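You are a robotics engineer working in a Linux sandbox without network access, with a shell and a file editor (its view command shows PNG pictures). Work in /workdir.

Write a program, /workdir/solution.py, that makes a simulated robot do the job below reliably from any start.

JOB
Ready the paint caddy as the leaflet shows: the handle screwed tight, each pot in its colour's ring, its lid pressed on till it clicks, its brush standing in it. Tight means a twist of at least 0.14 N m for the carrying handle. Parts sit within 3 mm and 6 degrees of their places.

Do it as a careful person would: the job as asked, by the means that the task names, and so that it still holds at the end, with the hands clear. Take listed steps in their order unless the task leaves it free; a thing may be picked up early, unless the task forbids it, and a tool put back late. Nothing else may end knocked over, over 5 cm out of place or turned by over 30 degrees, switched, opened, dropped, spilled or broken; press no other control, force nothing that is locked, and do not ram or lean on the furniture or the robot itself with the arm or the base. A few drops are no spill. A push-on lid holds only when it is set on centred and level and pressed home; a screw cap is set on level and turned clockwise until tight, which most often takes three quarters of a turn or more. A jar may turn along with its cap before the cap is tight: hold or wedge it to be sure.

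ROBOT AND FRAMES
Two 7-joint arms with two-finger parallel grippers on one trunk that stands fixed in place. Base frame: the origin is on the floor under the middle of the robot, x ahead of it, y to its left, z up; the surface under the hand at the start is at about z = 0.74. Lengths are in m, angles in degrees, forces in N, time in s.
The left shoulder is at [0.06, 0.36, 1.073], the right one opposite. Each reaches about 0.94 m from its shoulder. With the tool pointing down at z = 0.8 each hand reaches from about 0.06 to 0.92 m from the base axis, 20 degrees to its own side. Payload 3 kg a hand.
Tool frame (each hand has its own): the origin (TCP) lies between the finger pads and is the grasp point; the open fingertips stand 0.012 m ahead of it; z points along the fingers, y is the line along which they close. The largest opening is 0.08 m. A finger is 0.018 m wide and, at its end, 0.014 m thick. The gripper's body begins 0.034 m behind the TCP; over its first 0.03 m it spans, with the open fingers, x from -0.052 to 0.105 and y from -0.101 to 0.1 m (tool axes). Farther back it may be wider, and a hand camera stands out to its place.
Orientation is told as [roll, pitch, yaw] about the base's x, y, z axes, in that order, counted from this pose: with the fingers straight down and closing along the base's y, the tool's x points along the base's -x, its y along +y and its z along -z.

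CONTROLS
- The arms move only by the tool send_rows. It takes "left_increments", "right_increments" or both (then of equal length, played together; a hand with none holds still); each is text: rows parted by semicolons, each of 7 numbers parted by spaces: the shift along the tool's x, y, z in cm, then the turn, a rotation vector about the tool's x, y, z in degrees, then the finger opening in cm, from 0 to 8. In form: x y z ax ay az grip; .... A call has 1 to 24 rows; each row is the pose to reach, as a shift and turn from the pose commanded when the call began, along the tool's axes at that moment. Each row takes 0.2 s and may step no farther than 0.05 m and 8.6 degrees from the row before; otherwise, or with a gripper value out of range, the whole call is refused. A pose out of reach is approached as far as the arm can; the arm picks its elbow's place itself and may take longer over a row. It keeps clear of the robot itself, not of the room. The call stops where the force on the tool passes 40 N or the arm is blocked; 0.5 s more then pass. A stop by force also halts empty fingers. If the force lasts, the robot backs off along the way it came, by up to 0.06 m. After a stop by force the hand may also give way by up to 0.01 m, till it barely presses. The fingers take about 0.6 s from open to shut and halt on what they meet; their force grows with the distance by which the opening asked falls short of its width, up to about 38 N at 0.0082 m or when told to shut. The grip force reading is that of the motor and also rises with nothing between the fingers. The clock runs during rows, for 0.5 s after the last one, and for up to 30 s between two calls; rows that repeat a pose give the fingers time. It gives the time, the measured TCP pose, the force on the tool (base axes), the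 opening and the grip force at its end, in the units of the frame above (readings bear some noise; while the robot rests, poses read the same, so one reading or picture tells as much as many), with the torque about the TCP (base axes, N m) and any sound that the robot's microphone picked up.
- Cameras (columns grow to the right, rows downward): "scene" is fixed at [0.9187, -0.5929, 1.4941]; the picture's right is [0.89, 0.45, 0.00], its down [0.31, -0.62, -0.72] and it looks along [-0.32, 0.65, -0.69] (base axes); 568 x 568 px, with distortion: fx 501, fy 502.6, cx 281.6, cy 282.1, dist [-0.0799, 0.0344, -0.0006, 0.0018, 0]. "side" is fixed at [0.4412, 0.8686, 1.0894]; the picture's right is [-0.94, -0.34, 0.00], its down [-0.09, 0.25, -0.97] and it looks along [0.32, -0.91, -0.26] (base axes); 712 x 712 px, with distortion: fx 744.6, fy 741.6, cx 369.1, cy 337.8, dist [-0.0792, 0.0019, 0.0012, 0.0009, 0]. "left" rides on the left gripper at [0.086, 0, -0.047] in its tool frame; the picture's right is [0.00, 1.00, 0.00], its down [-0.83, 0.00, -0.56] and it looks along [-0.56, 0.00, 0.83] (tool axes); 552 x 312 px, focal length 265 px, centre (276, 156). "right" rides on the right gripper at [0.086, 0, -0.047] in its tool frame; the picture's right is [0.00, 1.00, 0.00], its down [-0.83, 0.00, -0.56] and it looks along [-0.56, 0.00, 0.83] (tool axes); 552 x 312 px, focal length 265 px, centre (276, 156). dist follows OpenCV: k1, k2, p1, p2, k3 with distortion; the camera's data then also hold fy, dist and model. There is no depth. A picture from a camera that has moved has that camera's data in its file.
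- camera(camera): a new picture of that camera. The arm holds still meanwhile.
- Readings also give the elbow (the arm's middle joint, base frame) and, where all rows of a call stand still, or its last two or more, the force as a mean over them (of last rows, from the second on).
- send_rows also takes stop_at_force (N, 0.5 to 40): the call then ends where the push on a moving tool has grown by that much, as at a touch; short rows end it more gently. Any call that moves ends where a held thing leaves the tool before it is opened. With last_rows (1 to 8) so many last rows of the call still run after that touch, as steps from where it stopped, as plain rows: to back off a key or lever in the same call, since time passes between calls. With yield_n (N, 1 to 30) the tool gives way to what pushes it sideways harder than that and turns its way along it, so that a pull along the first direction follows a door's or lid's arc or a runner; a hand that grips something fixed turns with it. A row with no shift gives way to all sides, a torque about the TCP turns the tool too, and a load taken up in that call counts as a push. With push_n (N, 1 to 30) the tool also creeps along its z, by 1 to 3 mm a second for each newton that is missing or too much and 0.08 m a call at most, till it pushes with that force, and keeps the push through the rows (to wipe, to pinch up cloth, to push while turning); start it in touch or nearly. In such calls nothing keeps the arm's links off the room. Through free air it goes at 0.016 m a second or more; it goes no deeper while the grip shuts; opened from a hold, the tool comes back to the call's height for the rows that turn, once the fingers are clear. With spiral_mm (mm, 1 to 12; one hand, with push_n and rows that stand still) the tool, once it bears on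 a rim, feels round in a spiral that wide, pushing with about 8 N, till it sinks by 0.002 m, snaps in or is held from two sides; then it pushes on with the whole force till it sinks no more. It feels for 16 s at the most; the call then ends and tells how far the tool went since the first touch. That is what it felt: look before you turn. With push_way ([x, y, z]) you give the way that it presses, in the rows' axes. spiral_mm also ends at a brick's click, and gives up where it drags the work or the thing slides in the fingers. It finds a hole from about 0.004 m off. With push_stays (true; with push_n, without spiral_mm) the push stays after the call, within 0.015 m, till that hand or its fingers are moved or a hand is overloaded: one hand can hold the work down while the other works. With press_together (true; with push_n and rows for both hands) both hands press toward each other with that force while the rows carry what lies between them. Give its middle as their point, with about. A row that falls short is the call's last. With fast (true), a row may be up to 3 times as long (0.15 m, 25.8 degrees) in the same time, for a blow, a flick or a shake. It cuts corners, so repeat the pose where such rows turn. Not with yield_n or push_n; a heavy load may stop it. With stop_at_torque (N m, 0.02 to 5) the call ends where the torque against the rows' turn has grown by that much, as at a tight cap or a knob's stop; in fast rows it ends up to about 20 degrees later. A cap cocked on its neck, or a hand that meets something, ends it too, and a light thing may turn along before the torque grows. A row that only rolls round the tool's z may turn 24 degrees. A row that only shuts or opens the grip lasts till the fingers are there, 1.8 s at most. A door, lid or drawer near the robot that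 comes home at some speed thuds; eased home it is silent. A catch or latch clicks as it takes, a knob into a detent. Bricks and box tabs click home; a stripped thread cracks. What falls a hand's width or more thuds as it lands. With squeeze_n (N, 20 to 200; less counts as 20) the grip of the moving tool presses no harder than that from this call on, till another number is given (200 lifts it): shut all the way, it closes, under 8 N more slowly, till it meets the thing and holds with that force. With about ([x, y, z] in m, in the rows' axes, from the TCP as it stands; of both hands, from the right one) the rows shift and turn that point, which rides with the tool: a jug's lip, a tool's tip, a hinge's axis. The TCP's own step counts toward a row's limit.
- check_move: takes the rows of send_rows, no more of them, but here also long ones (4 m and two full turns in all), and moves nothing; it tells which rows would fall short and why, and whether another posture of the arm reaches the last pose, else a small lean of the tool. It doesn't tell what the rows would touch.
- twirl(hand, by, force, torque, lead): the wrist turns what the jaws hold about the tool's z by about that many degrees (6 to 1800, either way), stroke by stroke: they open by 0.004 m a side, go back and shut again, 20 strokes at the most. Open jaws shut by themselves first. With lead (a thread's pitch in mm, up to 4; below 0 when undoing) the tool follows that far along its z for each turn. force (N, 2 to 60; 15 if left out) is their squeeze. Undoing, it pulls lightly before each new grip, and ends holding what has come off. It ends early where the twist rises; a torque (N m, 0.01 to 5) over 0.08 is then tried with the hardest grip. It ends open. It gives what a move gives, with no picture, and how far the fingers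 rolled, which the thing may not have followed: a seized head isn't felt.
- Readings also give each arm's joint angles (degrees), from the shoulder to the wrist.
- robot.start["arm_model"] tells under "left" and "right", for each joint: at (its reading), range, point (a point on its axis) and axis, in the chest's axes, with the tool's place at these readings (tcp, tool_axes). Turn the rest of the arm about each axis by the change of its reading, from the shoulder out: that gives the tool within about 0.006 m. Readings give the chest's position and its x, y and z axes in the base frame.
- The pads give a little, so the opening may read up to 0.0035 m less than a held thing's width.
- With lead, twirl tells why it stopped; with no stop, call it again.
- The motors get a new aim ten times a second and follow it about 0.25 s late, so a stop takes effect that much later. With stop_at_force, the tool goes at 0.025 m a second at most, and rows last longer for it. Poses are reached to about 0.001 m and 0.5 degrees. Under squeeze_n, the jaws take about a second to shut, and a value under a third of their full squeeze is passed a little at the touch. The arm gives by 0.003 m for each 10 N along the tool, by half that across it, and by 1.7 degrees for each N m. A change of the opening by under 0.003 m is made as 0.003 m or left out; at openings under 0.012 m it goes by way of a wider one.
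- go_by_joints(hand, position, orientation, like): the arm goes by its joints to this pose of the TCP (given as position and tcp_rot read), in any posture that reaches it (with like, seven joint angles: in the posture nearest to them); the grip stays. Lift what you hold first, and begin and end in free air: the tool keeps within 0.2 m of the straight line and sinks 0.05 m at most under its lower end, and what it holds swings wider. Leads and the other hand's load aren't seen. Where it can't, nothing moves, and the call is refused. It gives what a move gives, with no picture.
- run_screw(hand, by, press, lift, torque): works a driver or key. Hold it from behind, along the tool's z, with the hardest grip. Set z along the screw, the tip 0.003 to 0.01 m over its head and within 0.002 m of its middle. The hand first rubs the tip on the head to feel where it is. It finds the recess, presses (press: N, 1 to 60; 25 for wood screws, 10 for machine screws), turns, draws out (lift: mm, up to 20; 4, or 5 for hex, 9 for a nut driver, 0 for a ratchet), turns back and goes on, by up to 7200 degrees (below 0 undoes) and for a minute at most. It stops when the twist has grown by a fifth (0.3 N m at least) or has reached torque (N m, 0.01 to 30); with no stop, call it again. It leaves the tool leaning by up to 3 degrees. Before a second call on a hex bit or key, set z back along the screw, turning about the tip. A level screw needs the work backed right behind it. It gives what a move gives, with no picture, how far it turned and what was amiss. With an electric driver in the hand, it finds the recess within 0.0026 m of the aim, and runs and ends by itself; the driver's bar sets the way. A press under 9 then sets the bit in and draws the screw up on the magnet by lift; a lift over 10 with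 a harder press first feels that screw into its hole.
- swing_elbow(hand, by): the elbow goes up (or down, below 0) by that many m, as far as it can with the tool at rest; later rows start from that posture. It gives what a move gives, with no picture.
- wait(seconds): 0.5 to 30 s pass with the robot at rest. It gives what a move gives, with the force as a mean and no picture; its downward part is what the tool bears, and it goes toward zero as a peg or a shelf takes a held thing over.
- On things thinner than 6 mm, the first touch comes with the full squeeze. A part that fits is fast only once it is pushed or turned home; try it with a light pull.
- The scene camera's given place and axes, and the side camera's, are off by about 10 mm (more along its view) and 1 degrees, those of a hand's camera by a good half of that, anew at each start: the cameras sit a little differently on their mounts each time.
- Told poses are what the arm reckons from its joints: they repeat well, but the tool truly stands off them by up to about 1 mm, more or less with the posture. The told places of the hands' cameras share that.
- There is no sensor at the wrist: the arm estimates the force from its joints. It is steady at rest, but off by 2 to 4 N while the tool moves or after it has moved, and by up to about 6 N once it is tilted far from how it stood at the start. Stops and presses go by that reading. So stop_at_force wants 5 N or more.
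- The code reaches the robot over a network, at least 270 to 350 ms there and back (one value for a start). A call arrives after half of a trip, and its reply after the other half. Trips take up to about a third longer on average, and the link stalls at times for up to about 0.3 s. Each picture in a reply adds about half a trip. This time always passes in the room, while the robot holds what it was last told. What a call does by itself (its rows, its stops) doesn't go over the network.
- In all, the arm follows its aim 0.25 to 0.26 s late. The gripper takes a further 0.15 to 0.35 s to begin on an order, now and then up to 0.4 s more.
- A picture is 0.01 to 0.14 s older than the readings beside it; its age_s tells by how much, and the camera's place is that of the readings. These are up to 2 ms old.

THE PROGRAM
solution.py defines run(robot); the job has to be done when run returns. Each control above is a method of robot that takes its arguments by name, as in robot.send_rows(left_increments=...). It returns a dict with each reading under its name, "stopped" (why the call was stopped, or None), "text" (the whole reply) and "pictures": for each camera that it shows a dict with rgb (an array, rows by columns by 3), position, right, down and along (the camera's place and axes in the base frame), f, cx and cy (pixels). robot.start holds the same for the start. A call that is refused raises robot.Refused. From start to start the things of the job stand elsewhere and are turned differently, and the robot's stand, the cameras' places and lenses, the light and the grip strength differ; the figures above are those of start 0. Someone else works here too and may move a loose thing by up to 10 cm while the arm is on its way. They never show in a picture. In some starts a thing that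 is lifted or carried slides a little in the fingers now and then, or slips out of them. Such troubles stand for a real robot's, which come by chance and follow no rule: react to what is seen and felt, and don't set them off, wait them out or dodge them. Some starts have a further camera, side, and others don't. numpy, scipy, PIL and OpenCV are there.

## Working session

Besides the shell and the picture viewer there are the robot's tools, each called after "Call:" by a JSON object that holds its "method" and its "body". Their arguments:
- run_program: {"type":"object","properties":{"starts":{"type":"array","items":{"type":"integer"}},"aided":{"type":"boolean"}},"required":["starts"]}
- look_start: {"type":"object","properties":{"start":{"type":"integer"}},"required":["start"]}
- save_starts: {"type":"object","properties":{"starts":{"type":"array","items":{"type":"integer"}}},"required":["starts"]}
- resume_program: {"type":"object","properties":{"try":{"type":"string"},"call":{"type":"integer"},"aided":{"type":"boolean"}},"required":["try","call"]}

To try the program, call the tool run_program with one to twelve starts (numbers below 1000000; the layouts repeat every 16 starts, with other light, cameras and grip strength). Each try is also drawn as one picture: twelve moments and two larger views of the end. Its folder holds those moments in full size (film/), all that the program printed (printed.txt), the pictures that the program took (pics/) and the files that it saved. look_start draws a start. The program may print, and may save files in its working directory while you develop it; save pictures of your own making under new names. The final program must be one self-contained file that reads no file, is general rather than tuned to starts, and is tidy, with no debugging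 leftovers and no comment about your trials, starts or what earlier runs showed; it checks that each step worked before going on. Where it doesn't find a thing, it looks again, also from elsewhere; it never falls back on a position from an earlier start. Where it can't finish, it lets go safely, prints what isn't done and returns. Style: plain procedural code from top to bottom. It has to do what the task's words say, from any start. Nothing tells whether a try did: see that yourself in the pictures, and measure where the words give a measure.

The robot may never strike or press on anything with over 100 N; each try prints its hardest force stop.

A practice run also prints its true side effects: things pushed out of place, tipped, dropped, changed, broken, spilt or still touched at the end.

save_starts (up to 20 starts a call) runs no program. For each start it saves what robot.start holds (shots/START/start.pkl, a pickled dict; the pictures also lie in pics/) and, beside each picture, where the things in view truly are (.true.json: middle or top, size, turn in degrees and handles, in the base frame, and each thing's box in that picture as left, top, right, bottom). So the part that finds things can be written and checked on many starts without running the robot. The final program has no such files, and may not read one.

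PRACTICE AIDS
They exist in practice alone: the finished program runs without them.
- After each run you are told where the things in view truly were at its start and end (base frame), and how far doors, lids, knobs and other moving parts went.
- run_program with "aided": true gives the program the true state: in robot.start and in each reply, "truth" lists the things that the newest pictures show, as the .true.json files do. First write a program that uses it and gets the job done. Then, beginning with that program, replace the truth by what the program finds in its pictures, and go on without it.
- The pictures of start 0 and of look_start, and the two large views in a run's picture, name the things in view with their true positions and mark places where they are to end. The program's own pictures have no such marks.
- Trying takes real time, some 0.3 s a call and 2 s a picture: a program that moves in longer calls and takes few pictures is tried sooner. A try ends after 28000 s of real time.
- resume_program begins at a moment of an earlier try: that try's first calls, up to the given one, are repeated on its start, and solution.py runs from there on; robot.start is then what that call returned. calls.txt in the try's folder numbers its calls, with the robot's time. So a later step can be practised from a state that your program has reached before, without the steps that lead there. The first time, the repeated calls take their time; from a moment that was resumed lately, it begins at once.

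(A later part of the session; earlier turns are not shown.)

```bash
cd /workdir && cat src/20_find.py src/30_arm.py
```

```text
def blobs(view, colour):
    """The middles of the larger patches of a colour."""
    mask = np.uint8(view[colour] > 0.5) * view["free"]
    _, _, stats, middles = cv2.connectedComponentsWithStats(mask)
    order = 1 + np.argsort(-stats[1:, cv2.CC_STAT_AREA])[:8]
    return [middles[index] for index in order if stats[index, cv2.CC_STAT_AREA] > 40]


def overlap(views, frees, thing):
    """How well a thing's silhouette and the patches of its colour cover each other, from 0 to 1."""
    common, either = 0.0, 1e-6
    for view, free in zip(views, frees):
        shape = silhouette(view, [thing])
        left, top, width, height = cv2.boundingRect(shape)
        window = np.s_[max(top - 8, 0):top + height + 8, max(left - 8, 0):left + width + 8]
        shape, colour = shape[window] * free[window], view[thing["colour"]][window] * free[window]
        common, either = common + (shape * colour).sum(), either + np.maximum(shape, colour).sum()
    return common / either * min(1, either / 150)


def find_part(views, kind, colour, others, table):
    """Looks for a part standing up, then for one lying or raised. Gives None if nothing fits."""
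    frees = [view["free"] * (1 - silhouette(view, others)) for view in views]
    patches = [(view, pixel) for view, free in zip(views, frees) for pixel in blobs(dict(view, free=free), colour)]
    middle = (SHAPES[kind][0][0][0] + HEIGHT[kind]) / 2
    turn = 2 * np.pi if kind in ("brush", "handle") else np.pi
    lying = [np.array([np.cos(angle), np.sin(angle), 0]) for angle in np.linspace(0, turn, 16, endpoint=False)]
    for rests in ([(middle + 0.004, UP)],
                  [(middle + raised, UP) for raised in (0.004, 0.015, 0.03, 0.06)]
                  + [(RADIUS[kind] + raised, axis) for raised in (0.002, 0.03) for axis in lying]):
        guesses = [new_thing(kind, colour, at_height(view, pixel, table + height) - middle * axis, axis)
                   for (view, pixel), (height, axis) in product(patches, rests)]
        guesses.sort(key=lambda guess: -overlap(views, frees, guess))
        scores = []
        for guess in guesses[:5]:
            share, _ = fit(views, [guess], others, STANDING if len(rests) == 1 else LOOSE, (12, 8, 4, 2))
            scores.append(share * overlap(views, frees, guess))
        if scores and max(scores) > (0.5 if len(rests) == 1 else 0.3):
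            return guesses[np.argmax(scores)]
    return None


def block_frame(rings):
    """The stud's place and the block's turn, from its rings."""
    stud = np.mean([ring["foot"] for ring in rings], axis=0)
    way = rings[COLOURS.index("yellow")]["foot"] - stud
    return stud, Rotation.from_euler("z", np.arctan2(-way[0], way[1]))


def find_block(views, riders, table):
    """Looks for three patches spaced like the rings. riders are the known rings and what sits on the block;
    gives them where they are now, or None."""
    best, found = 0.5, None
    for view, height in product(views, (0, 0.02, 0.045) if len(riders) > 3 else (0,)):
        places = [[at_height(view, pixel, table + BLOCK_TOP + height) for pixel in blobs(view, c)] for c in COLOURS]
        for trio in map(np.array, product(*places)):
            sides = np.linalg.norm(trio - np.roll(trio, 1, 0), axis=1)
            if max(abs(sides - RING_CIRCLE * 3 ** 0.5)) > 0.016:
                continue
            stud = np.append(trio.mean(0)[:2], table + BLOCK_TOP)
            spokes = (trio - stud) @ [1, 1j, 0]
            thirds = np.exp(2j * np.pi / 3 * np.arange(3) * np.sign(np.angle(spokes[1] / spokes[0])))
            spokes = RING_CIRCLE * thirds * np.exp(1j * np.angle((spokes / thirds).sum()))
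            group = [new_thing("ring", c, stud + [s.real, s.imag, 0]) for c, s in zip(COLOURS, spokes)]
            for rider in riders[3:]:
                old_stud, old_turn = block_frame(riders[:3])
                turn = block_frame(group[:3])[1] * old_turn.inv()
                group.append(dict(rider, foot=stud + turn.apply(rider["foot"] - old_stud)))
            share, count = fit([view], group, group, STANDING * [1, 1, 3, 1, 1, 1], (12, 8, 4, 2))
            if share * min(1, count / 100) > best:
                best, found = share * min(1, count / 100), group
    return found


def leaflet_points(x, y, depths, table):
    """Points on the leaflet's sloping face, whose lower edge has its middle at x, y."""
    return np.array([(x + 0.57 * depth, y + across, table + depth)
                     for depth in depths for across in np.linspace(-0.21, 0.21, 29)])


def find_leaflet(views, table):
    """The middle of the leaflet's lower edge, where white paper begins behind bare table, or None."""
    places = np.array(list(product(np.arange(0.6, 1.0, 0.005), np.arange(-0.4, 0.7, 0.02), [0])))
    paper = leaflet_points(0, 0, (0.005, 0.015, 0.03), table)
    before = leaflet_points(-0.012, 0, (0,), table)
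    contrast = 0
    for points, sign in ((paper, 1), (before, -1)):
        pixels = [project(view, places[:, None] + points) for view in views]
        seen = sum(sample(view["free"], p).sum(1) for view, p in zip(views, pixels))
        white = sum(sample(view["white"] * view["free"], p).sum(1) for view, p in zip(views, pixels))
        contrast = contrast + sign * white / (seen + 5)
    return places[np.argmax(contrast), :2] if contrast.max() > 0.3 else None


# ---------------------------------------------------------------- reach and clearance

def attitude(poses):
    return Rotation.from_euler("xyz", poses[..., 3:], degrees=True).as_matrix() @ DOWN


def bearing(world, hand, positions):
    """The direction from the shoulder to a place, in degrees."""
    way = positions[..., :2] - world["arms"][hand]["point"][0][:2]
    return np.degrees(np.arctan2(way[..., 1], way[..., 0]))


def forward(arm, angles):
    """The tool's place and axes, and each joint's axis and place, for rows of joint angles."""
    turn, shift, axes, points = np.tile(np.eye(3), (len(angles), 1, 1)), np.zeros((len(angles), 3)), [], []
    for axis, point, change in zip(np.array(arm["axis"]), np.array(arm["point"]), np.radians(angles - arm["at"]).T):
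        axes.append(turn @ axis)
        points.append(turn @ point + shift)
        turn = turn @ Rotation.from_rotvec(change[:, None] * axis).as_matrix()
        shift = points[-1] - turn @ point
    return turn @ arm["tcp"] + shift, turn @ np.transpose(arm["tool_axes"]), np.stack(axes, 1), np.stack(points, 1)


def reach(world, hand, poses):
    """For each pose: how many degrees the joints stay from their limits (below 0 if it is out of reach),
    and two points on the forearm."""
    arm, turn, wanted = world["arms"][hand], bearing(world, hand, poses), attitude(poses)
    angles = np.tile([0, 30.0, 0, 95, 0, 55, 0], (len(poses), 1))
    angles[:, 0], angles[:, 6] = -SIDE[hand] * turn, SIDE[hand] * (poses[:, 5] - turn)
    low, high = np.array(arm["range"]).T + [[8, 8, 8, 30, 8, 8, 8], [-8] * 7]
    for _ in range(20):
        angles = np.clip(angles, low, high)
        place, axes, joint_axes, joints = forward(arm, angles)
        error = np.c_[poses[:, :3] - world["chest"] - place,
                      0.3 * Rotation.from_matrix(wanted @ axes.transpose(0, 2, 1)).as_rotvec()]
        slopes = np.concatenate([np.cross(joint_axes, place[:, None] - joints), 0.3 * joint_axes], 2)
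        step = np.linalg.solve(slopes.transpose(0, 2, 1) @ slopes + 1e-3 * np.eye(6), error[..., None])
        step = np.degrees(slopes @ step)[..., 0]
        angles = angles + step / np.maximum(1, abs(step).max(1, keepdims=True) / 20)
    slack = np.where(np.linalg.norm(error, axis=1) < 0.003, np.minimum(angles - low, high - angles).min(1), -1)
    return slack, world["chest"] + np.stack([joints[:, 5], 0.7 * joints[:, 5] + 0.3 * joints[:, 3]], 1)


def slab(middle, turn, length, width):
    """Points on a level rectangle."""
    steps = [np.linspace(-size / 2, size / 2, int(size / 0.013) + 2) for size in (length, width)]
    return middle + turn.apply(list(product(*steps, [0])))


def obstacles(world, without=None):
    """Points on everything that stands on the table."""
    clouds = [np.zeros((0, 3)), *world["fixtures"].values()]
    for thing in world["things"].values():
        kind = thing["kind"]
        if kind != "ring" and thing is not without:
            heights = np.linspace(0, HEIGHT[kind], int(HEIGHT[kind] / 0.014) + 2)
            radii = np.where((kind == "handle") & (heights > 0.03) & (heights < 0.12), 0.009, RADIUS[kind])
            clouds.append(circles(thing, zip(heights, radii), 6 if kind == "brush" else 12))
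    if rings_of(world):
        stud, turn = block_frame(rings_of(world))
        clouds += [slab(stud + turn.apply([0, 0.0155, 0]), turn, 0.19, 0.175), [stud + 0.014 * UP]]
    return np.vstack(clouds)


def fingers(opening):
    return [(-half, half, *sorted([side * opening / 2, side * (opening / 2 + thick)]), back, front)
            for side in (1, -1) for half, thick, back, front in ((0.009, 0.014, -0.012, 0.012), (0.011, 0.027, -0.034, -0.012))]


def clearance(world, poses, opening, cloud, load=None):
    """For each pose, how far the hand and what it holds stay from the table and the obstacles, up to 0.03 m."""
    boxes = np.float32(fingers(opening) + BODY)
    middles, halves = (boxes[:, ::2] + boxes[:, 1::2]) / 2, (boxes[:, 1::2] - boxes[:, ::2]) / 2
    turns = attitude(poses)
    gaps = np.minimum(0.03, (poses[:, 2:3] + turns[:, 2] @ middles.T - abs(turns[:, 2]) @ halves.T).min(1) - world["table"])
    for index, (pose, turn) in enumerate(zip(poses, turns)):
        local = np.float32((cloud - pose[:3]) @ turn)
        near = local[(abs(local - [0.03, 0, -0.13]) < [0.11, 0.135, 0.17]).all(1)]
        outside = abs(near[:, None] - middles) - halves
        gap = np.sqrt((np.maximum(outside, 0) ** 2).sum(2)) + np.minimum(outside.max(2), 0)
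        gaps[index] = gap.min(initial=gaps[index])
        if load is not None:
            foot, axis = load["in_hand"]
            height = (local - foot) @ axis
            radial = np.linalg.norm(local - foot - height[:, None] * axis, axis=1) - RADIUS[load["kind"]]
            gap = np.maximum(radial, np.maximum(-height, height - HEIGHT[load["kind"]]))
            gaps[index] = gap.min(initial=gaps[index])
    return gaps


def merit(world, hand, poses, opening, cloud, rise):
    """How good each pose is for coming straight down from rise above it; below 0 where it won't do."""
    (slack, forearm), (high_slack, _) = reach(world, hand, poses), reach(world, hand, poses + rise * RISE)
    slack, gaps = np.minimum(slack, high_slack), np.full(len(poses), 0.015)
    gaps[slack < 0] = -1
    for height in np.linspace(0, rise, int(rise / 0.03) + 2):
        good = gaps > 0
        if good.any():
            gaps[good] = np.minimum(gaps[good], clearance(world, poses[good] + height * RISE, opening, cloud))
    for index in np.flatnonzero(gaps > 0):
        gaps[index] = np.linalg.norm(cloud[:, None] - forearm[index], axis=2).min(initial=gaps[index] + 0.075) - 0.075
    return np.where(gaps > 0.002, np.sqrt(abs(gaps) / 0.015) + 0.3 * np.minimum(slack, 25) / 25, -1)


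def yaws(hand):
    return SIDE[hand] * np.arange(-280, 141, 10.0)


# ---------------------------------------------------------------- moving

def pose_of(world, hand):
    reading = world["reading"]
    pose = np.array([*reading[hand + "_position"], *reading[hand + "_tcp_rot"]], float)
    wound = bearing(world, hand, pose) + SIDE[hand] * reading[hand + "_joint angles"][6]
    pose[5] += 360 * round((wound - pose[5]) / 360)
    return pose


def through(corners, step, turn):
    """Poses along straight lines through the corners, at most step (m) and turn (degrees) apart."""
    poses = []
    for start, end in zip(corners, corners[1:]):
        change = end - start
        count = max(np.linalg.norm(change[:3]) / step, (np.linalg.norm(change[4:]) + abs(change[3])) / turn, 1)
        poses.extend(np.linspace(start, end, int(np.ceil(count)) + 1)[1:])
    return np.array(poses)


def rows(start, poses, opening):
    turn = attitude(start)
    shifts, turns = (poses[:, :3] - start[:3]) @ turn, Rotation.from_matrix(turn.T @ attitude(poses))
    table = np.c_[100 * shifts, turns.as_rotvec(degrees=True), np.full(len(poses), 100 * opening)]
    return "; ".join(" ".join(f"{value:.3f}" for value in row) for row in table)


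def send(world, hand, poses, **options):
    """Runs the hand through the poses. Tells whether a stop that was asked for ended the move."""
    start = pose_of(world, hand)
    for first in range(0, len(poses), 24):
        part = poses[first:first + 24]
        reply = world["robot"].send_rows(**{hand + "_increments": rows(start, part, world["opening"][hand])}, **options)
        world["reading"], start, load = reply, part[-1], world["load"]
        if load is not None and world["holder"] == hand:
            if reply[hand + "_opening"] < RADIUS[load["kind"]]:
                world["load"] = None
                raise RuntimeError("it slipped out of the fingers")
            carry_along(load, pose_of(world, hand)[:3], attitude(pose_of(world, hand)))
        if reply["stopped"] and "as was asked" in reply["stopped"]:
            return True
        if reply["stopped"]:
            raise RuntimeError(reply["stopped"])
    return False


def carry_along(load, position, turn):
    load["foot"], load["axis"] = position + turn @ load["in_hand"][0], turn @ load["in_hand"][1]


def move(world, hand, goal, step=0.02, **options):
    return send(world, hand, through([pose_of(world, hand), goal], step, 6), **options)


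def lift(world, hand, height, step=0.02, **options):
    return move(world, hand, pose_of(world, hand) + height * RISE, step, **options)


def set_fingers(world, hand, opening, **options):
    world["opening"][hand] = min(opening, 0.08)
    lift(world, hand, 0, **options)


def travel(world, hand, goal):
    """Takes the hand to a pose on a free route: high up when it is empty, low when it carries something."""
    start, load = pose_of(world, hand), world["load"] if world["holder"] == hand else None
    cloud, opening = obstacles(world, load), max(world["reading"][hand + "_opening"], world["opening"][hand])
    ends = clearance(world, np.array([start, goal]), opening, cloud, load)
    lowest = max(start[2], goal[2])
    best_level = lowest if load else max(lowest, world["table"] + 0.22)
    detours = [[np.zeros(3), np.array([-0.12, 0, 0]), -0.22 * attitude(end)[:, 2] * [1, 1, 0]] for end in (start, goal)]
    routes = product(lowest + np.array([0, 0.015, 0.03, 0.05, 0.08, 0.11, 0.15, 0.2, 0.25]), *detours)
    for level, out, back in sorted(routes, key=lambda r: abs(r[0] - best_level) + 0.1 * np.linalg.norm(r[1:], axis=1).sum()):
        corners = np.array([start, start, start, goal, goal, goal])
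        corners[1:5, 2] = level
        corners[2:4, :3] += [out, back]
        poses = through(corners, 0.015, 5)
        away = np.stack([np.linalg.norm((poses - end)[:, [0, 1, 5]] * [1, 1, 0.002], axis=1) for end in (start, goal)], 1)
        needed = np.minimum(0.018, (ends + 0.15 * away).min(1)) - 0.002
        if (clearance(world, poses, opening, cloud, load) < needed).any():
            continue
        trial = through(corners, 0.25, 40)[-24:]
        if "would fall short" in world["robot"].check_move(**{hand + "_increments": rows(start, trial, opening)})["text"]:
            continue
        send(world, hand, through(corners, 0.03 if load else 0.045, 8))
        if np.linalg.norm(pose_of(world, hand)[:3] - goal[:3]) > 0.015:
            raise RuntimeError("the arm fell short of its aim")
        return
    raise RuntimeError("there is no free route for the hand")


def park(world, hand):
    travel(world, hand, np.array([0.42, SIDE[hand] * 0.68, world["table"] + 0.3, 0, 0, SIDE[hand] * 20]))


def take_turn(world, hand):
    """Makes room for this hand: the other one steps aside."""
    if world["holder"] != hand:
        park(world, world["holder"])
        world["holder"] = hand
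```

```bash
cd /workdir && cat src/40_look.py src/50_steps.py
```

```text
# ---------------------------------------------------------------- looking about

def rings_of(world):
    return [thing for thing in world["things"].values() if thing["kind"] == "ring"]


def riders_of(world):
    """The rings, and the parts that are in their places on the block."""
    return rings_of(world) + [thing for thing in world["things"].values() if thing.get("placed")]


def look(world, hand):
    """A view from a hand's camera, with the tool's pose as that camera has it and the fingers masked."""
    picture = world["robot"].camera(camera=hand)["pictures"][hand]
    view = make_view(picture, world["mount"][hand])
    told = Rotation.from_matrix(np.array([picture["right"], picture["down"], picture["along"]]).T).as_matrix()
    view["tool_axes"] = told @ CAMERA_AXES.T
    view["tool"] = picture["position"] - view["tool_axes"] @ CAMERA
    margin = 0.0005 if hand in world["calibrated"] else 0.007
    for box in fingers(world["reading"][hand + "_opening"]):
        corners = np.array(list(product(*(np.reshape(box, (3, 2)) + [-margin, margin]))))
        paint(view, view["free"], view["tool"] + corners @ view["tool_axes"].T, 0)
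    return view


def look_at(world, hand, point, distance, yaw, lean=0.0):
    """Takes a view of a point from that distance, as nearly as can be from that yaw and lean."""
    options = np.array(list(product(yaws(hand), (-20, -10, 0, 15, 30), distance + np.array([0, 0.04, 0.09, 0.15]))))
    poses = np.c_[np.zeros((len(options), 4)), options[:, 1], options[:, 0]]
    poses[:, :3] = point - np.einsum("nij,nj->ni", attitude(poses), CAMERA + options[:, 2:] * [-0.45, 0, 0.89])
    slack, cloud = reach(world, hand, poses)[0], obstacles(world, world["load"])
    for index in np.argsort(abs(options - [yaw, lean, distance]) @ [1, 1.5, 600]):
        if slack[index] > 8 and clearance(world, poses[index:index + 1], 0.08, cloud)[0] > 0.029:
            travel(world, hand, poses[index])
            return look(world, hand)
    raise RuntimeError("there is no place to look from")


def calibrate(world, hand):
    """Finds how a hand's camera sits on its mount, from views of the rings from several sides."""
    take_turn(world, hand)
    riders, views = riders_of(world), []
    stud = block_frame(riders[:3])[0]
    facing = bearing(world, hand, stud)
    for distance, yaw, lean in ((0.27, 0, -10), (0.17, 70, 0), (0.2, 0, 25), (0.17, -70, -10)):
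        views.append(look_at(world, hand, stud, distance, facing + SIDE[hand] * yaw, lean))
    mount, group = world["mount"][hand].copy(), [dict(rider) for rider in riders]
    fit(views, group, group, np.array([0.01, 0.01, 0.003, 0.05, 0.05, 5]), (24, 16, 10, 6, 3, 2, 2), mount=mount)
    if min(fit([view], group, group, STANDING * 1e-4, (2,))[0] for view in views) < 0.6:
        raise RuntimeError("the views of the rings don't agree")
    for rider, moved in zip(riders, group):
        rider.update(moved)
    world["mount"][hand], world["table"] = mount, block_frame(riders[:3])[0][2] - BLOCK_TOP
    world["calibrated"].add(hand)


def note_rack(world):
    """The brushes' rack and the rim of its tray, from the row of brushes that stand in it."""
    things = world["things"]
    brushes = [things.get(("brush", colour)) for colour in COLOURS]
    lids = [thing["foot"] for thing in things.values() if thing["kind"] == "lid" and not thing.get("placed")]
    if all(brush and brush["axis"][2] > 0.99 and not brush.get("placed") for brush in brushes):
        feet = np.array([along(brush, 0.05) for brush in brushes])
        middle = np.append(feet.mean(0)[:2], world["table"])
        row = np.linalg.svd(feet[:, :2] - middle[:2])[2][0]
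        turn = Rotation.from_euler("z", np.arctan2(row[1], row[0]))
        world["fixtures"]["rack"] = slab(middle + 0.049 * UP, turn, 0.2, 0.036)
        if lids:
            side = np.sign(turn.inv().apply(np.mean(lids, axis=0) - middle)[1])
            tray = slab(np.zeros(3), Rotation.identity(), 0.265, 0.205)
            rim = tray[(abs(tray[:, :2]) > [0.132, 0.102]).any(1)]
            world["fixtures"]["rim"] = middle + turn.apply(rim + [0, side * 0.058, 0.013])


def take_stock(world, views):
    """Finds the block and the loose parts in the views. Gives the names of those that aren't found."""
    things, table = world["things"], world["table"]
    riders = find_block(views, riders_of(world), table)
    for rider in riders or []:
        things.setdefault((rider["kind"], rider["colour"]), rider).update(rider)
    known, missing = list(riders_of(world)), [] if riders else [("ring", "red")]
    for name in [("handle", "brown"), *product(("pot", "lid", "brush"), COLOURS)]:
        if not things.get(name, {}).get("placed"):
            thing = find_part(views, *name, known, table)
            if thing is None:
                missing.append(name)
            else:
                things[name] = thing
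                known.append(thing)
    for thing in known[len(riders_of(world)):]:
        fit(views, [thing], known, STANDING if thing["axis"][2] > 0.997 else LOOSE, (4, 2))
    note_rack(world)
    return missing


def survey(world):
    """Looks over the table from above, and from further places while something is missing."""
    take_turn(world, "left")
    views, height = [], world["table"] + 0.31
    for stations in ([(0.58, 0.42, 0), (0.58, 0.17, 0), (0.58, -0.06, 0)],
                     [(0.62, -0.12, -40), (0.4, 0.0, 0), (0.4, 0.35, 0), (0.66, 0.55, 40)]):
        for x, y, yaw in stations:
            travel(world, "left", np.array([x, y, height, 0, 0, yaw]))
            views.append(look(world, "left"))
        leaflet = find_leaflet(views, world["table"])
        if leaflet is not None:
            world["fixtures"]["leaflet"] = leaflet_points(*leaflet, np.arange(0, 0.27, 0.015), world["table"])
        world["missing"] = take_stock(world, views)
        if not world["missing"]:
            break


# ---------------------------------------------------------------- choosing how to hold things

def place_for(world, kind, colour):
    """A part as it stands when it first touches down in its place on the block."""
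    things = world["things"]
    if kind == "handle":
        foot = block_frame(rings_of(world))[0] + 0.005 * UP
    elif kind == "pot":
        foot = things["ring", colour]["foot"] - 0.018 * UP
    elif kind == "lid":
        foot = along(things["pot", colour], 0.048)
    else:
        foot = np.append(things["lid", colour]["foot"][:2], things["pot", colour]["foot"][2] + 0.004)
    return new_thing(kind, colour, foot)


def tilt_of(thing):
    return np.degrees(np.arccos(np.clip(thing["axis"][2], -1, 1)))


def grip_pose(world, thing, lean, yaw):
    """The pose with that lean and about that yaw in which the fingers close across a thing's axis."""
    kind, tilt = thing["kind"], tilt_of(thing)
    point = along(thing, GRIP[kind] if tilt < 135 else HEIGHT[kind] - GRIP[kind])
    if 45 < tilt < 135:
        point = along(thing, {"pot": 0.037, "lid": 0.014}.get(kind, GRIP[kind]))
    if 10 < tilt < 170:
        heading = np.degrees(np.arctan2(thing["axis"][1], thing["axis"][0]))
        yaw = heading + 180 * round((yaw - heading) / 180)
    tip = 0.012 * np.cos(np.radians(lean)) + 0.009 * abs(np.sin(np.radians(lean)))
    return np.array([point[0], point[1], max(point[2], world["table"] + tip + 0.003), 0, lean, yaw])


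def holds(world, hand, thing, cloud, spare, rise):
    """The hand's good poses on a thing, their merits, and the slants of the fingers against the thing's axis."""
    leans = np.arange(-60, 66, 10 if tilt_of(thing) < 10 else 5)
    poses = np.unique([grip_pose(world, thing, *way) for way in product(leans, yaws(hand))], axis=0)
    merits = merit(world, hand, poses, 2 * RADIUS[thing["kind"]] + spare, cloud, rise)
    axes = thing["axis"] @ attitude(poses)
    return poses[merits > 0], merits[merits > 0], np.degrees(np.arctan2(axes[:, 0], -axes[:, 2]))[merits > 0]


def choose_grip(world, thing, goal, cloud, steepest=180):
    """The best hand and pose for taking a thing so that it can be put down as goal, or None."""
    kind, best, choice = thing["kind"], -np.inf, None
    liked = 0 if kind == "handle" else -20
    for hand in SIDE:
        picks, pick_merits, pick_slants = holds(world, hand, thing, cloud, 0.018, 0.06)
        if len(picks) == 0:
            continue
        puts, put_merits, put_slants = holds(world, hand, goal, cloud, 0.012, HOVER[kind] + 0.01)
        mismatch = abs((pick_slants[:, None] - put_slants + 180) % 360 - 180)
        scores = (np.minimum(pick_merits[:, None], put_merits) + 0.3 * (pick_merits[:, None] + put_merits)
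                  - 0.006 * abs(put_slants - liked) - 0.0005 * abs(picks[:, 5:] - puts[:, 5]) - 0.02 * mismatch
                  - 0.15 * (hand != world["holder"]))
        scores[(mismatch > 5.1) | (abs(put_slants) > steepest)] = -np.inf
        if scores.max(initial=-np.inf) > best:
            best, choice = scores.max(), (hand, picks[np.argmax(scores.max(1))])
        if best > 1.8:
            break
    return choice


def spare_places(world, kind, colour, cloud):
    """Ways to put a part down on the bare table near the block: standing first, then lying."""
    stud = block_frame(rings_of(world))[0]
    spots = [np.array([stud[0] - radius * np.cos(angle), stud[1] - radius * np.sin(angle), world["table"]])
             for radius in (0.2, 0.26) for angle in np.radians([20, 0, 40, -20, -40])]
    spots = [spot for spot in spots if np.linalg.norm(cloud[:, :2] - spot[:2], axis=1).min() > 0.075][:3]
    standing = [new_thing(kind, colour, spot) for spot in spots if kind != "brush"]
    axes = [np.array([np.cos(angle), np.sin(angle), 0]) for angle in np.radians([90, -90, 0, 180])]
    return standing + [new_thing(kind, colour, spot + RADIUS[kind] * UP - HEIGHT[kind] / 2 * axis, axis)
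                       for spot in spots[:2] for axis in axes]


def plan(world, thing):
    """The hand and pose to take a part with, and where to put it down between if one grip won't get it home."""
    kind, colour, cloud = thing["kind"], thing["colour"], obstacles(world, thing)
    home, steepest = place_for(world, kind, colour), 5 if kind == "handle" else 180
    choice = choose_grip(world, thing, home, cloud, steepest)
    if choice:
        return *choice, None
    fallback = None
    for stop in spare_places(world, kind, colour, cloud):
        choice = choose_grip(world, thing, stop, cloud)
        if choice and choose_grip(world, stop, home, cloud, steepest):
            return *choice, stop
        if choice and fallback is None:
            fallback = *choice, stop
    if fallback is None:
        raise RuntimeError("no hand can take it where it is")
    return fallback


def put_pose(thing, goal, yaw):
    """The pose at about that yaw in which a held thing comes to be as goal."""
    foot, axis = thing["in_hand"]
    lean, roll = np.degrees(np.arctan2(axis[0], np.hypot(*axis[1:]) * np.sign(-axis[2]))), 0
    if tilt_of(goal) < 10:
        roll = np.degrees(np.arctan(axis[1] / -axis[2]))
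    else:
        heading = np.degrees(np.arctan2(goal["axis"][1], goal["axis"][0]))
        half_turns = round((yaw - heading) / 180)
        yaw, lean = heading + 180 * half_turns, (lean + 90 * (-1) ** half_turns + 180) % 360 - 180
    pose = np.array([0, 0, 0, roll, lean, yaw])
    pose[:3] = goal["foot"] - attitude(pose) @ foot
    return pose


# ---------------------------------------------------------------- taking and putting

def aim(world, hand, view, pose):
    """A pose found in a view, in the arm's own reckoning."""
    return pose + np.append(pose_of(world, hand)[:3] - view["tool"], np.zeros(3))


def see_again(world, view, group, spread, reaches=(12, 6, 3, 2)):
    """Fits a group of things anew. Tells whether they are there; None if the view shows too little of them."""
    moved = [dict(thing) for thing in group]
    others = moved + [thing for thing in world["things"].values() if not any(thing is own for own in group)]
    share, count = fit([view], moved, others, spread, reaches)
    if count < 20:
        return None
    if share > 0.5:
        for thing, fitted in zip(group, moved):
            thing.update(fitted)
    return share > 0.5


def see_load(world, view):
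    """Measures how the held thing sits between the fingers."""
    load = world["load"]
    carry_along(load, view["tool"], view["tool_axes"])
    others = [thing for thing in world["things"].values() if thing["colour"] == load["colour"] and thing["kind"] == "ring"]
    share, _ = fit([dict(view, free=np.ones_like(view["free"]))], [load], others, IN_HAND, (24, 12, 6, 3, 2),
                   view["tool"], view["tool_axes"])
    if share < 0.4:
        raise RuntimeError("it can't be made out between the fingers")
    load["in_hand"] = (load["foot"] - view["tool"]) @ view["tool_axes"], load["axis"] @ view["tool_axes"]


def pick_up(world, hand, thing, pose):
    kind, width = thing["kind"], 2 * RADIUS[thing["kind"]]
    take_turn(world, hand)
    world["opening"][hand] = width + 0.018
    travel(world, hand, pose + 0.055 * RISE)
    view = look(world, hand)
    spread = LOOSE if tilt_of(thing) > 10 else STANDING * ([1, 1, 0.3, 6, 6, 1] if kind == "brush" else [1, 1, 0.5, 1, 1, 1])
    before = along(thing, GRIP[kind])
    if not see_again(world, view, [thing], spread, (20, 10, 5, 3, 2)) or np.linalg.norm(along(thing, GRIP[kind]) - before) > 0.012:
        raise RuntimeError("it is no longer where it was")
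    pose = grip_pose(world, thing, pose[4], pose[5])
    wanted = aim(world, hand, view, pose)
    offset = (wanted - pose)[:3]
    move(world, hand, wanted + 0.04 * RISE)
    if move(world, hand, wanted, stop_at_force=8):
        lift(world, hand, 0.002)
        if pose_of(world, hand)[2] > wanted[2] + 0.007:
            raise RuntimeError("the fingers met something on the way down")
    set_fingers(world, hand, 0, squeeze_n=200)
    if abs(world["reading"][hand + "_opening"] - width + 0.001) > 0.004:
        raise RuntimeError("the fingers missed it")
    pose = pose_of(world, hand)
    thing["in_hand"] = (thing["foot"] + offset - pose[:3]) @ attitude(pose), thing["axis"] @ attitude(pose)
    thing.pop("sunk", None)
    world["load"] = thing
    lift(world, hand, 0.065 if kind == "brush" and tilt_of(thing) < 10 else 0.045)


def bring_over(world, hand, goal, hover):
    """Carries the held thing to hang over goal."""
    load, here = world["load"], pose_of(world, hand)
    poses = np.unique([put_pose(load, goal, yaw) for yaw in yaws(hand)], axis=0)
    merits = merit(world, hand, poses, 2 * RADIUS[load["kind"]] + 0.012, obstacles(world, load), hover + 0.01)
    scores = merits - 0.0005 * abs(poses[:, 5] - here[5])
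    if load["kind"] == "handle":
        scores += 0.002 * poses[:, 5]
    if merits.max() < 0:
        raise RuntimeError("it can't be put there as it is held")
    travel(world, hand, poses[np.argmax(np.where(merits > 0, scores, -9))] + hover * RISE)


def line_up(world, hand):
    """Brings the held part exactly over its place, by sight. Gives the pose in which it will touch down."""
    load = world["load"]
    kind, colour = load["kind"], load["colour"]
    for _ in range(4):
        view = look(world, hand)
        see_load(world, view)
        if see_again(world, view, riders_of(world), np.array([0.005, 0.005, 0.001, 0.05, 0.05, 3])) is False:
            raise RuntimeError("the block is no longer where it was")
        if kind in ("lid", "brush"):
            see_again(world, view, [world["things"]["pot" if kind == "lid" else "lid", colour]],
                      np.array([0.001, 0.001, 0.0003, 0.1, 0.1, 1]), (4, 2))
        here = pose_of(world, hand)
        pose = aim(world, hand, view, put_pose(load, place_for(world, kind, colour), here[5]))
        move(world, hand, pose + HOVER[kind] * RISE, 0.01)
        if np.linalg.norm((pose - here)[:2]) < 0.0015 and np.linalg.norm((pose - here)[3:]) < 1.5:
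            return pose
    raise RuntimeError("it doesn't come to rest over its place")


def lower(world, hand, pose):
    """Goes down to a little under the pose, till the held thing touches. Gives how far above the pose that was."""
    lift(world, hand, pose[2] - 0.006 - pose_of(world, hand)[2], 0.003, stop_at_force=6)
    return pose_of(world, hand)[2] - pose[2]


def let_go(world, hand):
    load, world["load"] = world["load"], None
    set_fingers(world, hand, 2 * RADIUS[load["kind"]] + 0.012)
    lift(world, hand, 0.055)


def put_aside(world, hand, stop):
    bring_over(world, hand, stop, 0.045)
    view = look(world, hand)
    see_load(world, view)
    pose = aim(world, hand, view, put_pose(world["load"], stop, pose_of(world, hand)[5]))
    move(world, hand, pose + 0.02 * RISE)
    lower(world, hand, pose)
    let_go(world, hand)


def seat(world, hand, allowed):
    """Lowers the held part into its place, feeling a little to each side if it catches on an edge."""
    kind = world["load"]["kind"]
    for _ in range(2):
        pose = line_up(world, hand)
        ahead, across = np.append(attitude(pose)[:, 1], np.zeros(3))[[1, 0, 2, 3, 4, 5]] * [1, -1, 0, 0, 0, 0], np.append(attitude(pose)[:2, 1], np.zeros(4))
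        for shift in (0 * ahead, ahead, -ahead, across, -across, 2 * ahead, -2 * ahead):
            if shift.any():
                lift(world, hand, 0.004)
                move(world, hand, np.append((pose + 0.0013 * shift)[:2], pose_of(world, hand)[2:]))
            if lower(world, hand, pose) < allowed:
                return
        move(world, hand, pose + HOVER[kind] * RISE)
    raise RuntimeError("it doesn't go in")


def press_home(world, hand):
    """Presses the held lid down till it clicks."""
    pressed, clicked = 0, False
    while not clicked and pressed < 0.02 and world["reading"][hand + "_force"][2] < 30:
        depth = 0.002 if pressed else 0.006
        lift(world, hand, -depth, 0.001)
        pressed, clicked = pressed + depth, "snap" in world["reading"]["text"] or "click" in world["reading"]["text"]
    lift(world, hand, pressed - 0.002, 0.003)
    return clicked


def screw_tight(world, hand):
    """Turns the seated handle clockwise, stroke by stroke, bearing down so that the block stays put."""
    handle, stud = world["load"], place_for(world, "handle", "brown")
    grips = np.array([grip_pose(world, stud, 0, yaw) for yaw in np.sort(yaws(hand))])
    good = (reach(world, hand, grips)[0] > 15) & (clearance(world, grips, 0.05, obstacles(world, handle)) > 0.01)
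    first = last = np.argmin(abs(grips[:, 5] - pose_of(world, hand)[5]))
    while last > 0 and good[last - 1]:
        last -= 1
    while first < len(good) - 1 and good[first + 1]:
        first += 1
    start, end = grips[first, 5], max(grips[last, 5], grips[first, 5] - 260)
    turned, stops = 0, 0
    while stops < 2 and turned < 2300:
        here = pose_of(world, hand)
        angles = np.arange(0, min(here[5] - end, 22 * (12 if turned else 8)) + 1, 12 if turned else 8)
        poses = np.tile(here, (len(angles), 1))
        poses[:, 5] -= angles
        if not turned:
            poses[:, :3] = handle["foot"] + Rotation.from_euler("z", -angles[:, None], degrees=True).apply(here[:3] - handle["foot"])
        lift(world, hand, -0.0035)
        stopped = send(world, hand, poses - here + pose_of(world, hand), stop_at_torque=0.25)
        swept = here[5] - pose_of(world, hand)[5]
        turned, stops = turned + max(swept, 1), (stops + 1 if swept < 45 else 1) if stopped else 0
        lift(world, hand, 0.003)
        world["load"] = None
        set_fingers(world, hand, 0.05)
        if stops < 2:
            view = look(world, hand)
            see_again(world, view, rings_of(world), np.array([0.005, 0.005, 0.001, 0.05, 0.05, 10]))
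            stud = place_for(world, "handle", "brown")
            stud["foot"][2] -= min(turned / 360 * 0.00125, 0.005)
            handle.update(stud)
            pose = aim(world, hand, view, grip_pose(world, stud, 0, pose_of(world, hand)[5]))
            move(world, hand, pose)
            spin = np.tile(pose_of(world, hand), (14, 1))
            spin[:, 5] = np.linspace(spin[0, 5], start, 15)[1:]
            send(world, hand, spin)
            set_fingers(world, hand, 0, squeeze_n=25)
    lift(world, hand, 0.055)
    return stops == 2


def put_home(world, hand, thing):
    kind, colour = thing["kind"], thing["colour"]
    bring_over(world, hand, place_for(world, kind, colour), HOVER[kind])
    seat(world, hand, {"handle": 0.004, "pot": 0.005, "lid": 0.004, "brush": 0.012}[kind])
    if kind == "handle":
        fast = screw_tight(world, hand)
    else:
        fast = kind != "lid" or press_home(world, hand)
        let_go(world, hand)
    home = place_for(world, kind, colour)
    home["foot"][2] -= {"handle": 0.005, "lid": 0.001}.get(kind, 0)
    thing.update(home, sunk={"pot": home["foot"][2] + 0.02, "brush": home["foot"][2] + 0.07}.get(kind, 0))
    seen = see_again(world, look(world, hand), [thing], np.array([0.002, 0.002, 0.002, 1, 1, 1]), (8, 4, 2))
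    if not fast:
        raise RuntimeError("it isn't fast")
    if not seen or np.linalg.norm(thing["foot"] - home["foot"]) > 0.004 or tilt_of(thing) > 5:
        raise RuntimeError("it doesn't sit as it should")
    thing["placed"] = True


def clear_hand(world):
    """After a setback: puts down what the hand holds and takes the hand up."""
    hand, load = world["holder"], world["load"]
    if load is None:
        if world["opening"][hand] == 0:
            set_fingers(world, hand, world["reading"][hand + "_opening"] + 0.012)
        lift(world, hand, 0.05)
        return
    for stop in spare_places(world, load["kind"], load["colour"], obstacles(world, load)):
        try:
            return put_aside(world, hand, stop)
        except RuntimeError:
            if world["load"] is None:
                return
    lift(world, hand, -0.3, stop_at_force=6)
    let_go(world, hand)


def fit_part(world, name):
    """Gets one part into its place, looking over the table anew after each setback. Tells whether it is there."""
    for _ in range(7):
        try:
            if world["stale"]:
                survey(world)
                world["stale"] = False
            if name in world["missing"] or not rings_of(world):
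                raise RuntimeError("it or the block can't be found")
            for hand in ("right", "left"):
                if hand not in world["calibrated"]:
                    calibrate(world, hand)
            thing = world["things"][name]
            hand, pose, stop = plan(world, thing)
            pick_up(world, hand, thing, pose)
            if stop is None:
                put_home(world, hand, thing)
                return True
            put_aside(world, hand, stop)
        except (RuntimeError, world["robot"].Refused) as trouble:
            print(f"{name[1]} {name[0]}: {trouble}")
            world["stale"] = True
            try:
                clear_hand(world)
            except (RuntimeError, world["robot"].Refused) as trouble:
                print(f"clearing the hand: {trouble}")
    return False


def run(robot):
    start = robot.start
    world = {"robot": robot, "reading": start, "arms": start["arm_model"], "chest": np.array(start["chest position"]),
             "opening": {hand: start[hand + "_opening"] for hand in SIDE}, "holder": "right", "load": None,
             "mount": {hand: np.zeros(6) for hand in SIDE}, "calibrated": set(),
             "table": TABLE, "things": {}, "fixtures": {}, "missing": [], "stale": True}
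    undone = []
    if not fit_part(world, ("handle", "brown")):
        undone.append("the handle")
    farthest_first = [ring["colour"] for ring in sorted(rings_of(world), key=lambda ring: -ring["foot"][0])]
    for colour in farthest_first:
        if not fit_part(world, ("pot", colour)):
            undone.append(f"the {colour} pot")
    for kind, needs in (("lid", "pot"), ("brush", "lid")):
        for colour in farthest_first:
            if f"the {colour} {needs}" in undone or not fit_part(world, (kind, colour)):
                undone.append(f"the {colour} {kind}")
    park(world, world["holder"])
    print("Not done: " + ", ".join(undone) if undone else "The paint caddy is ready.")
```

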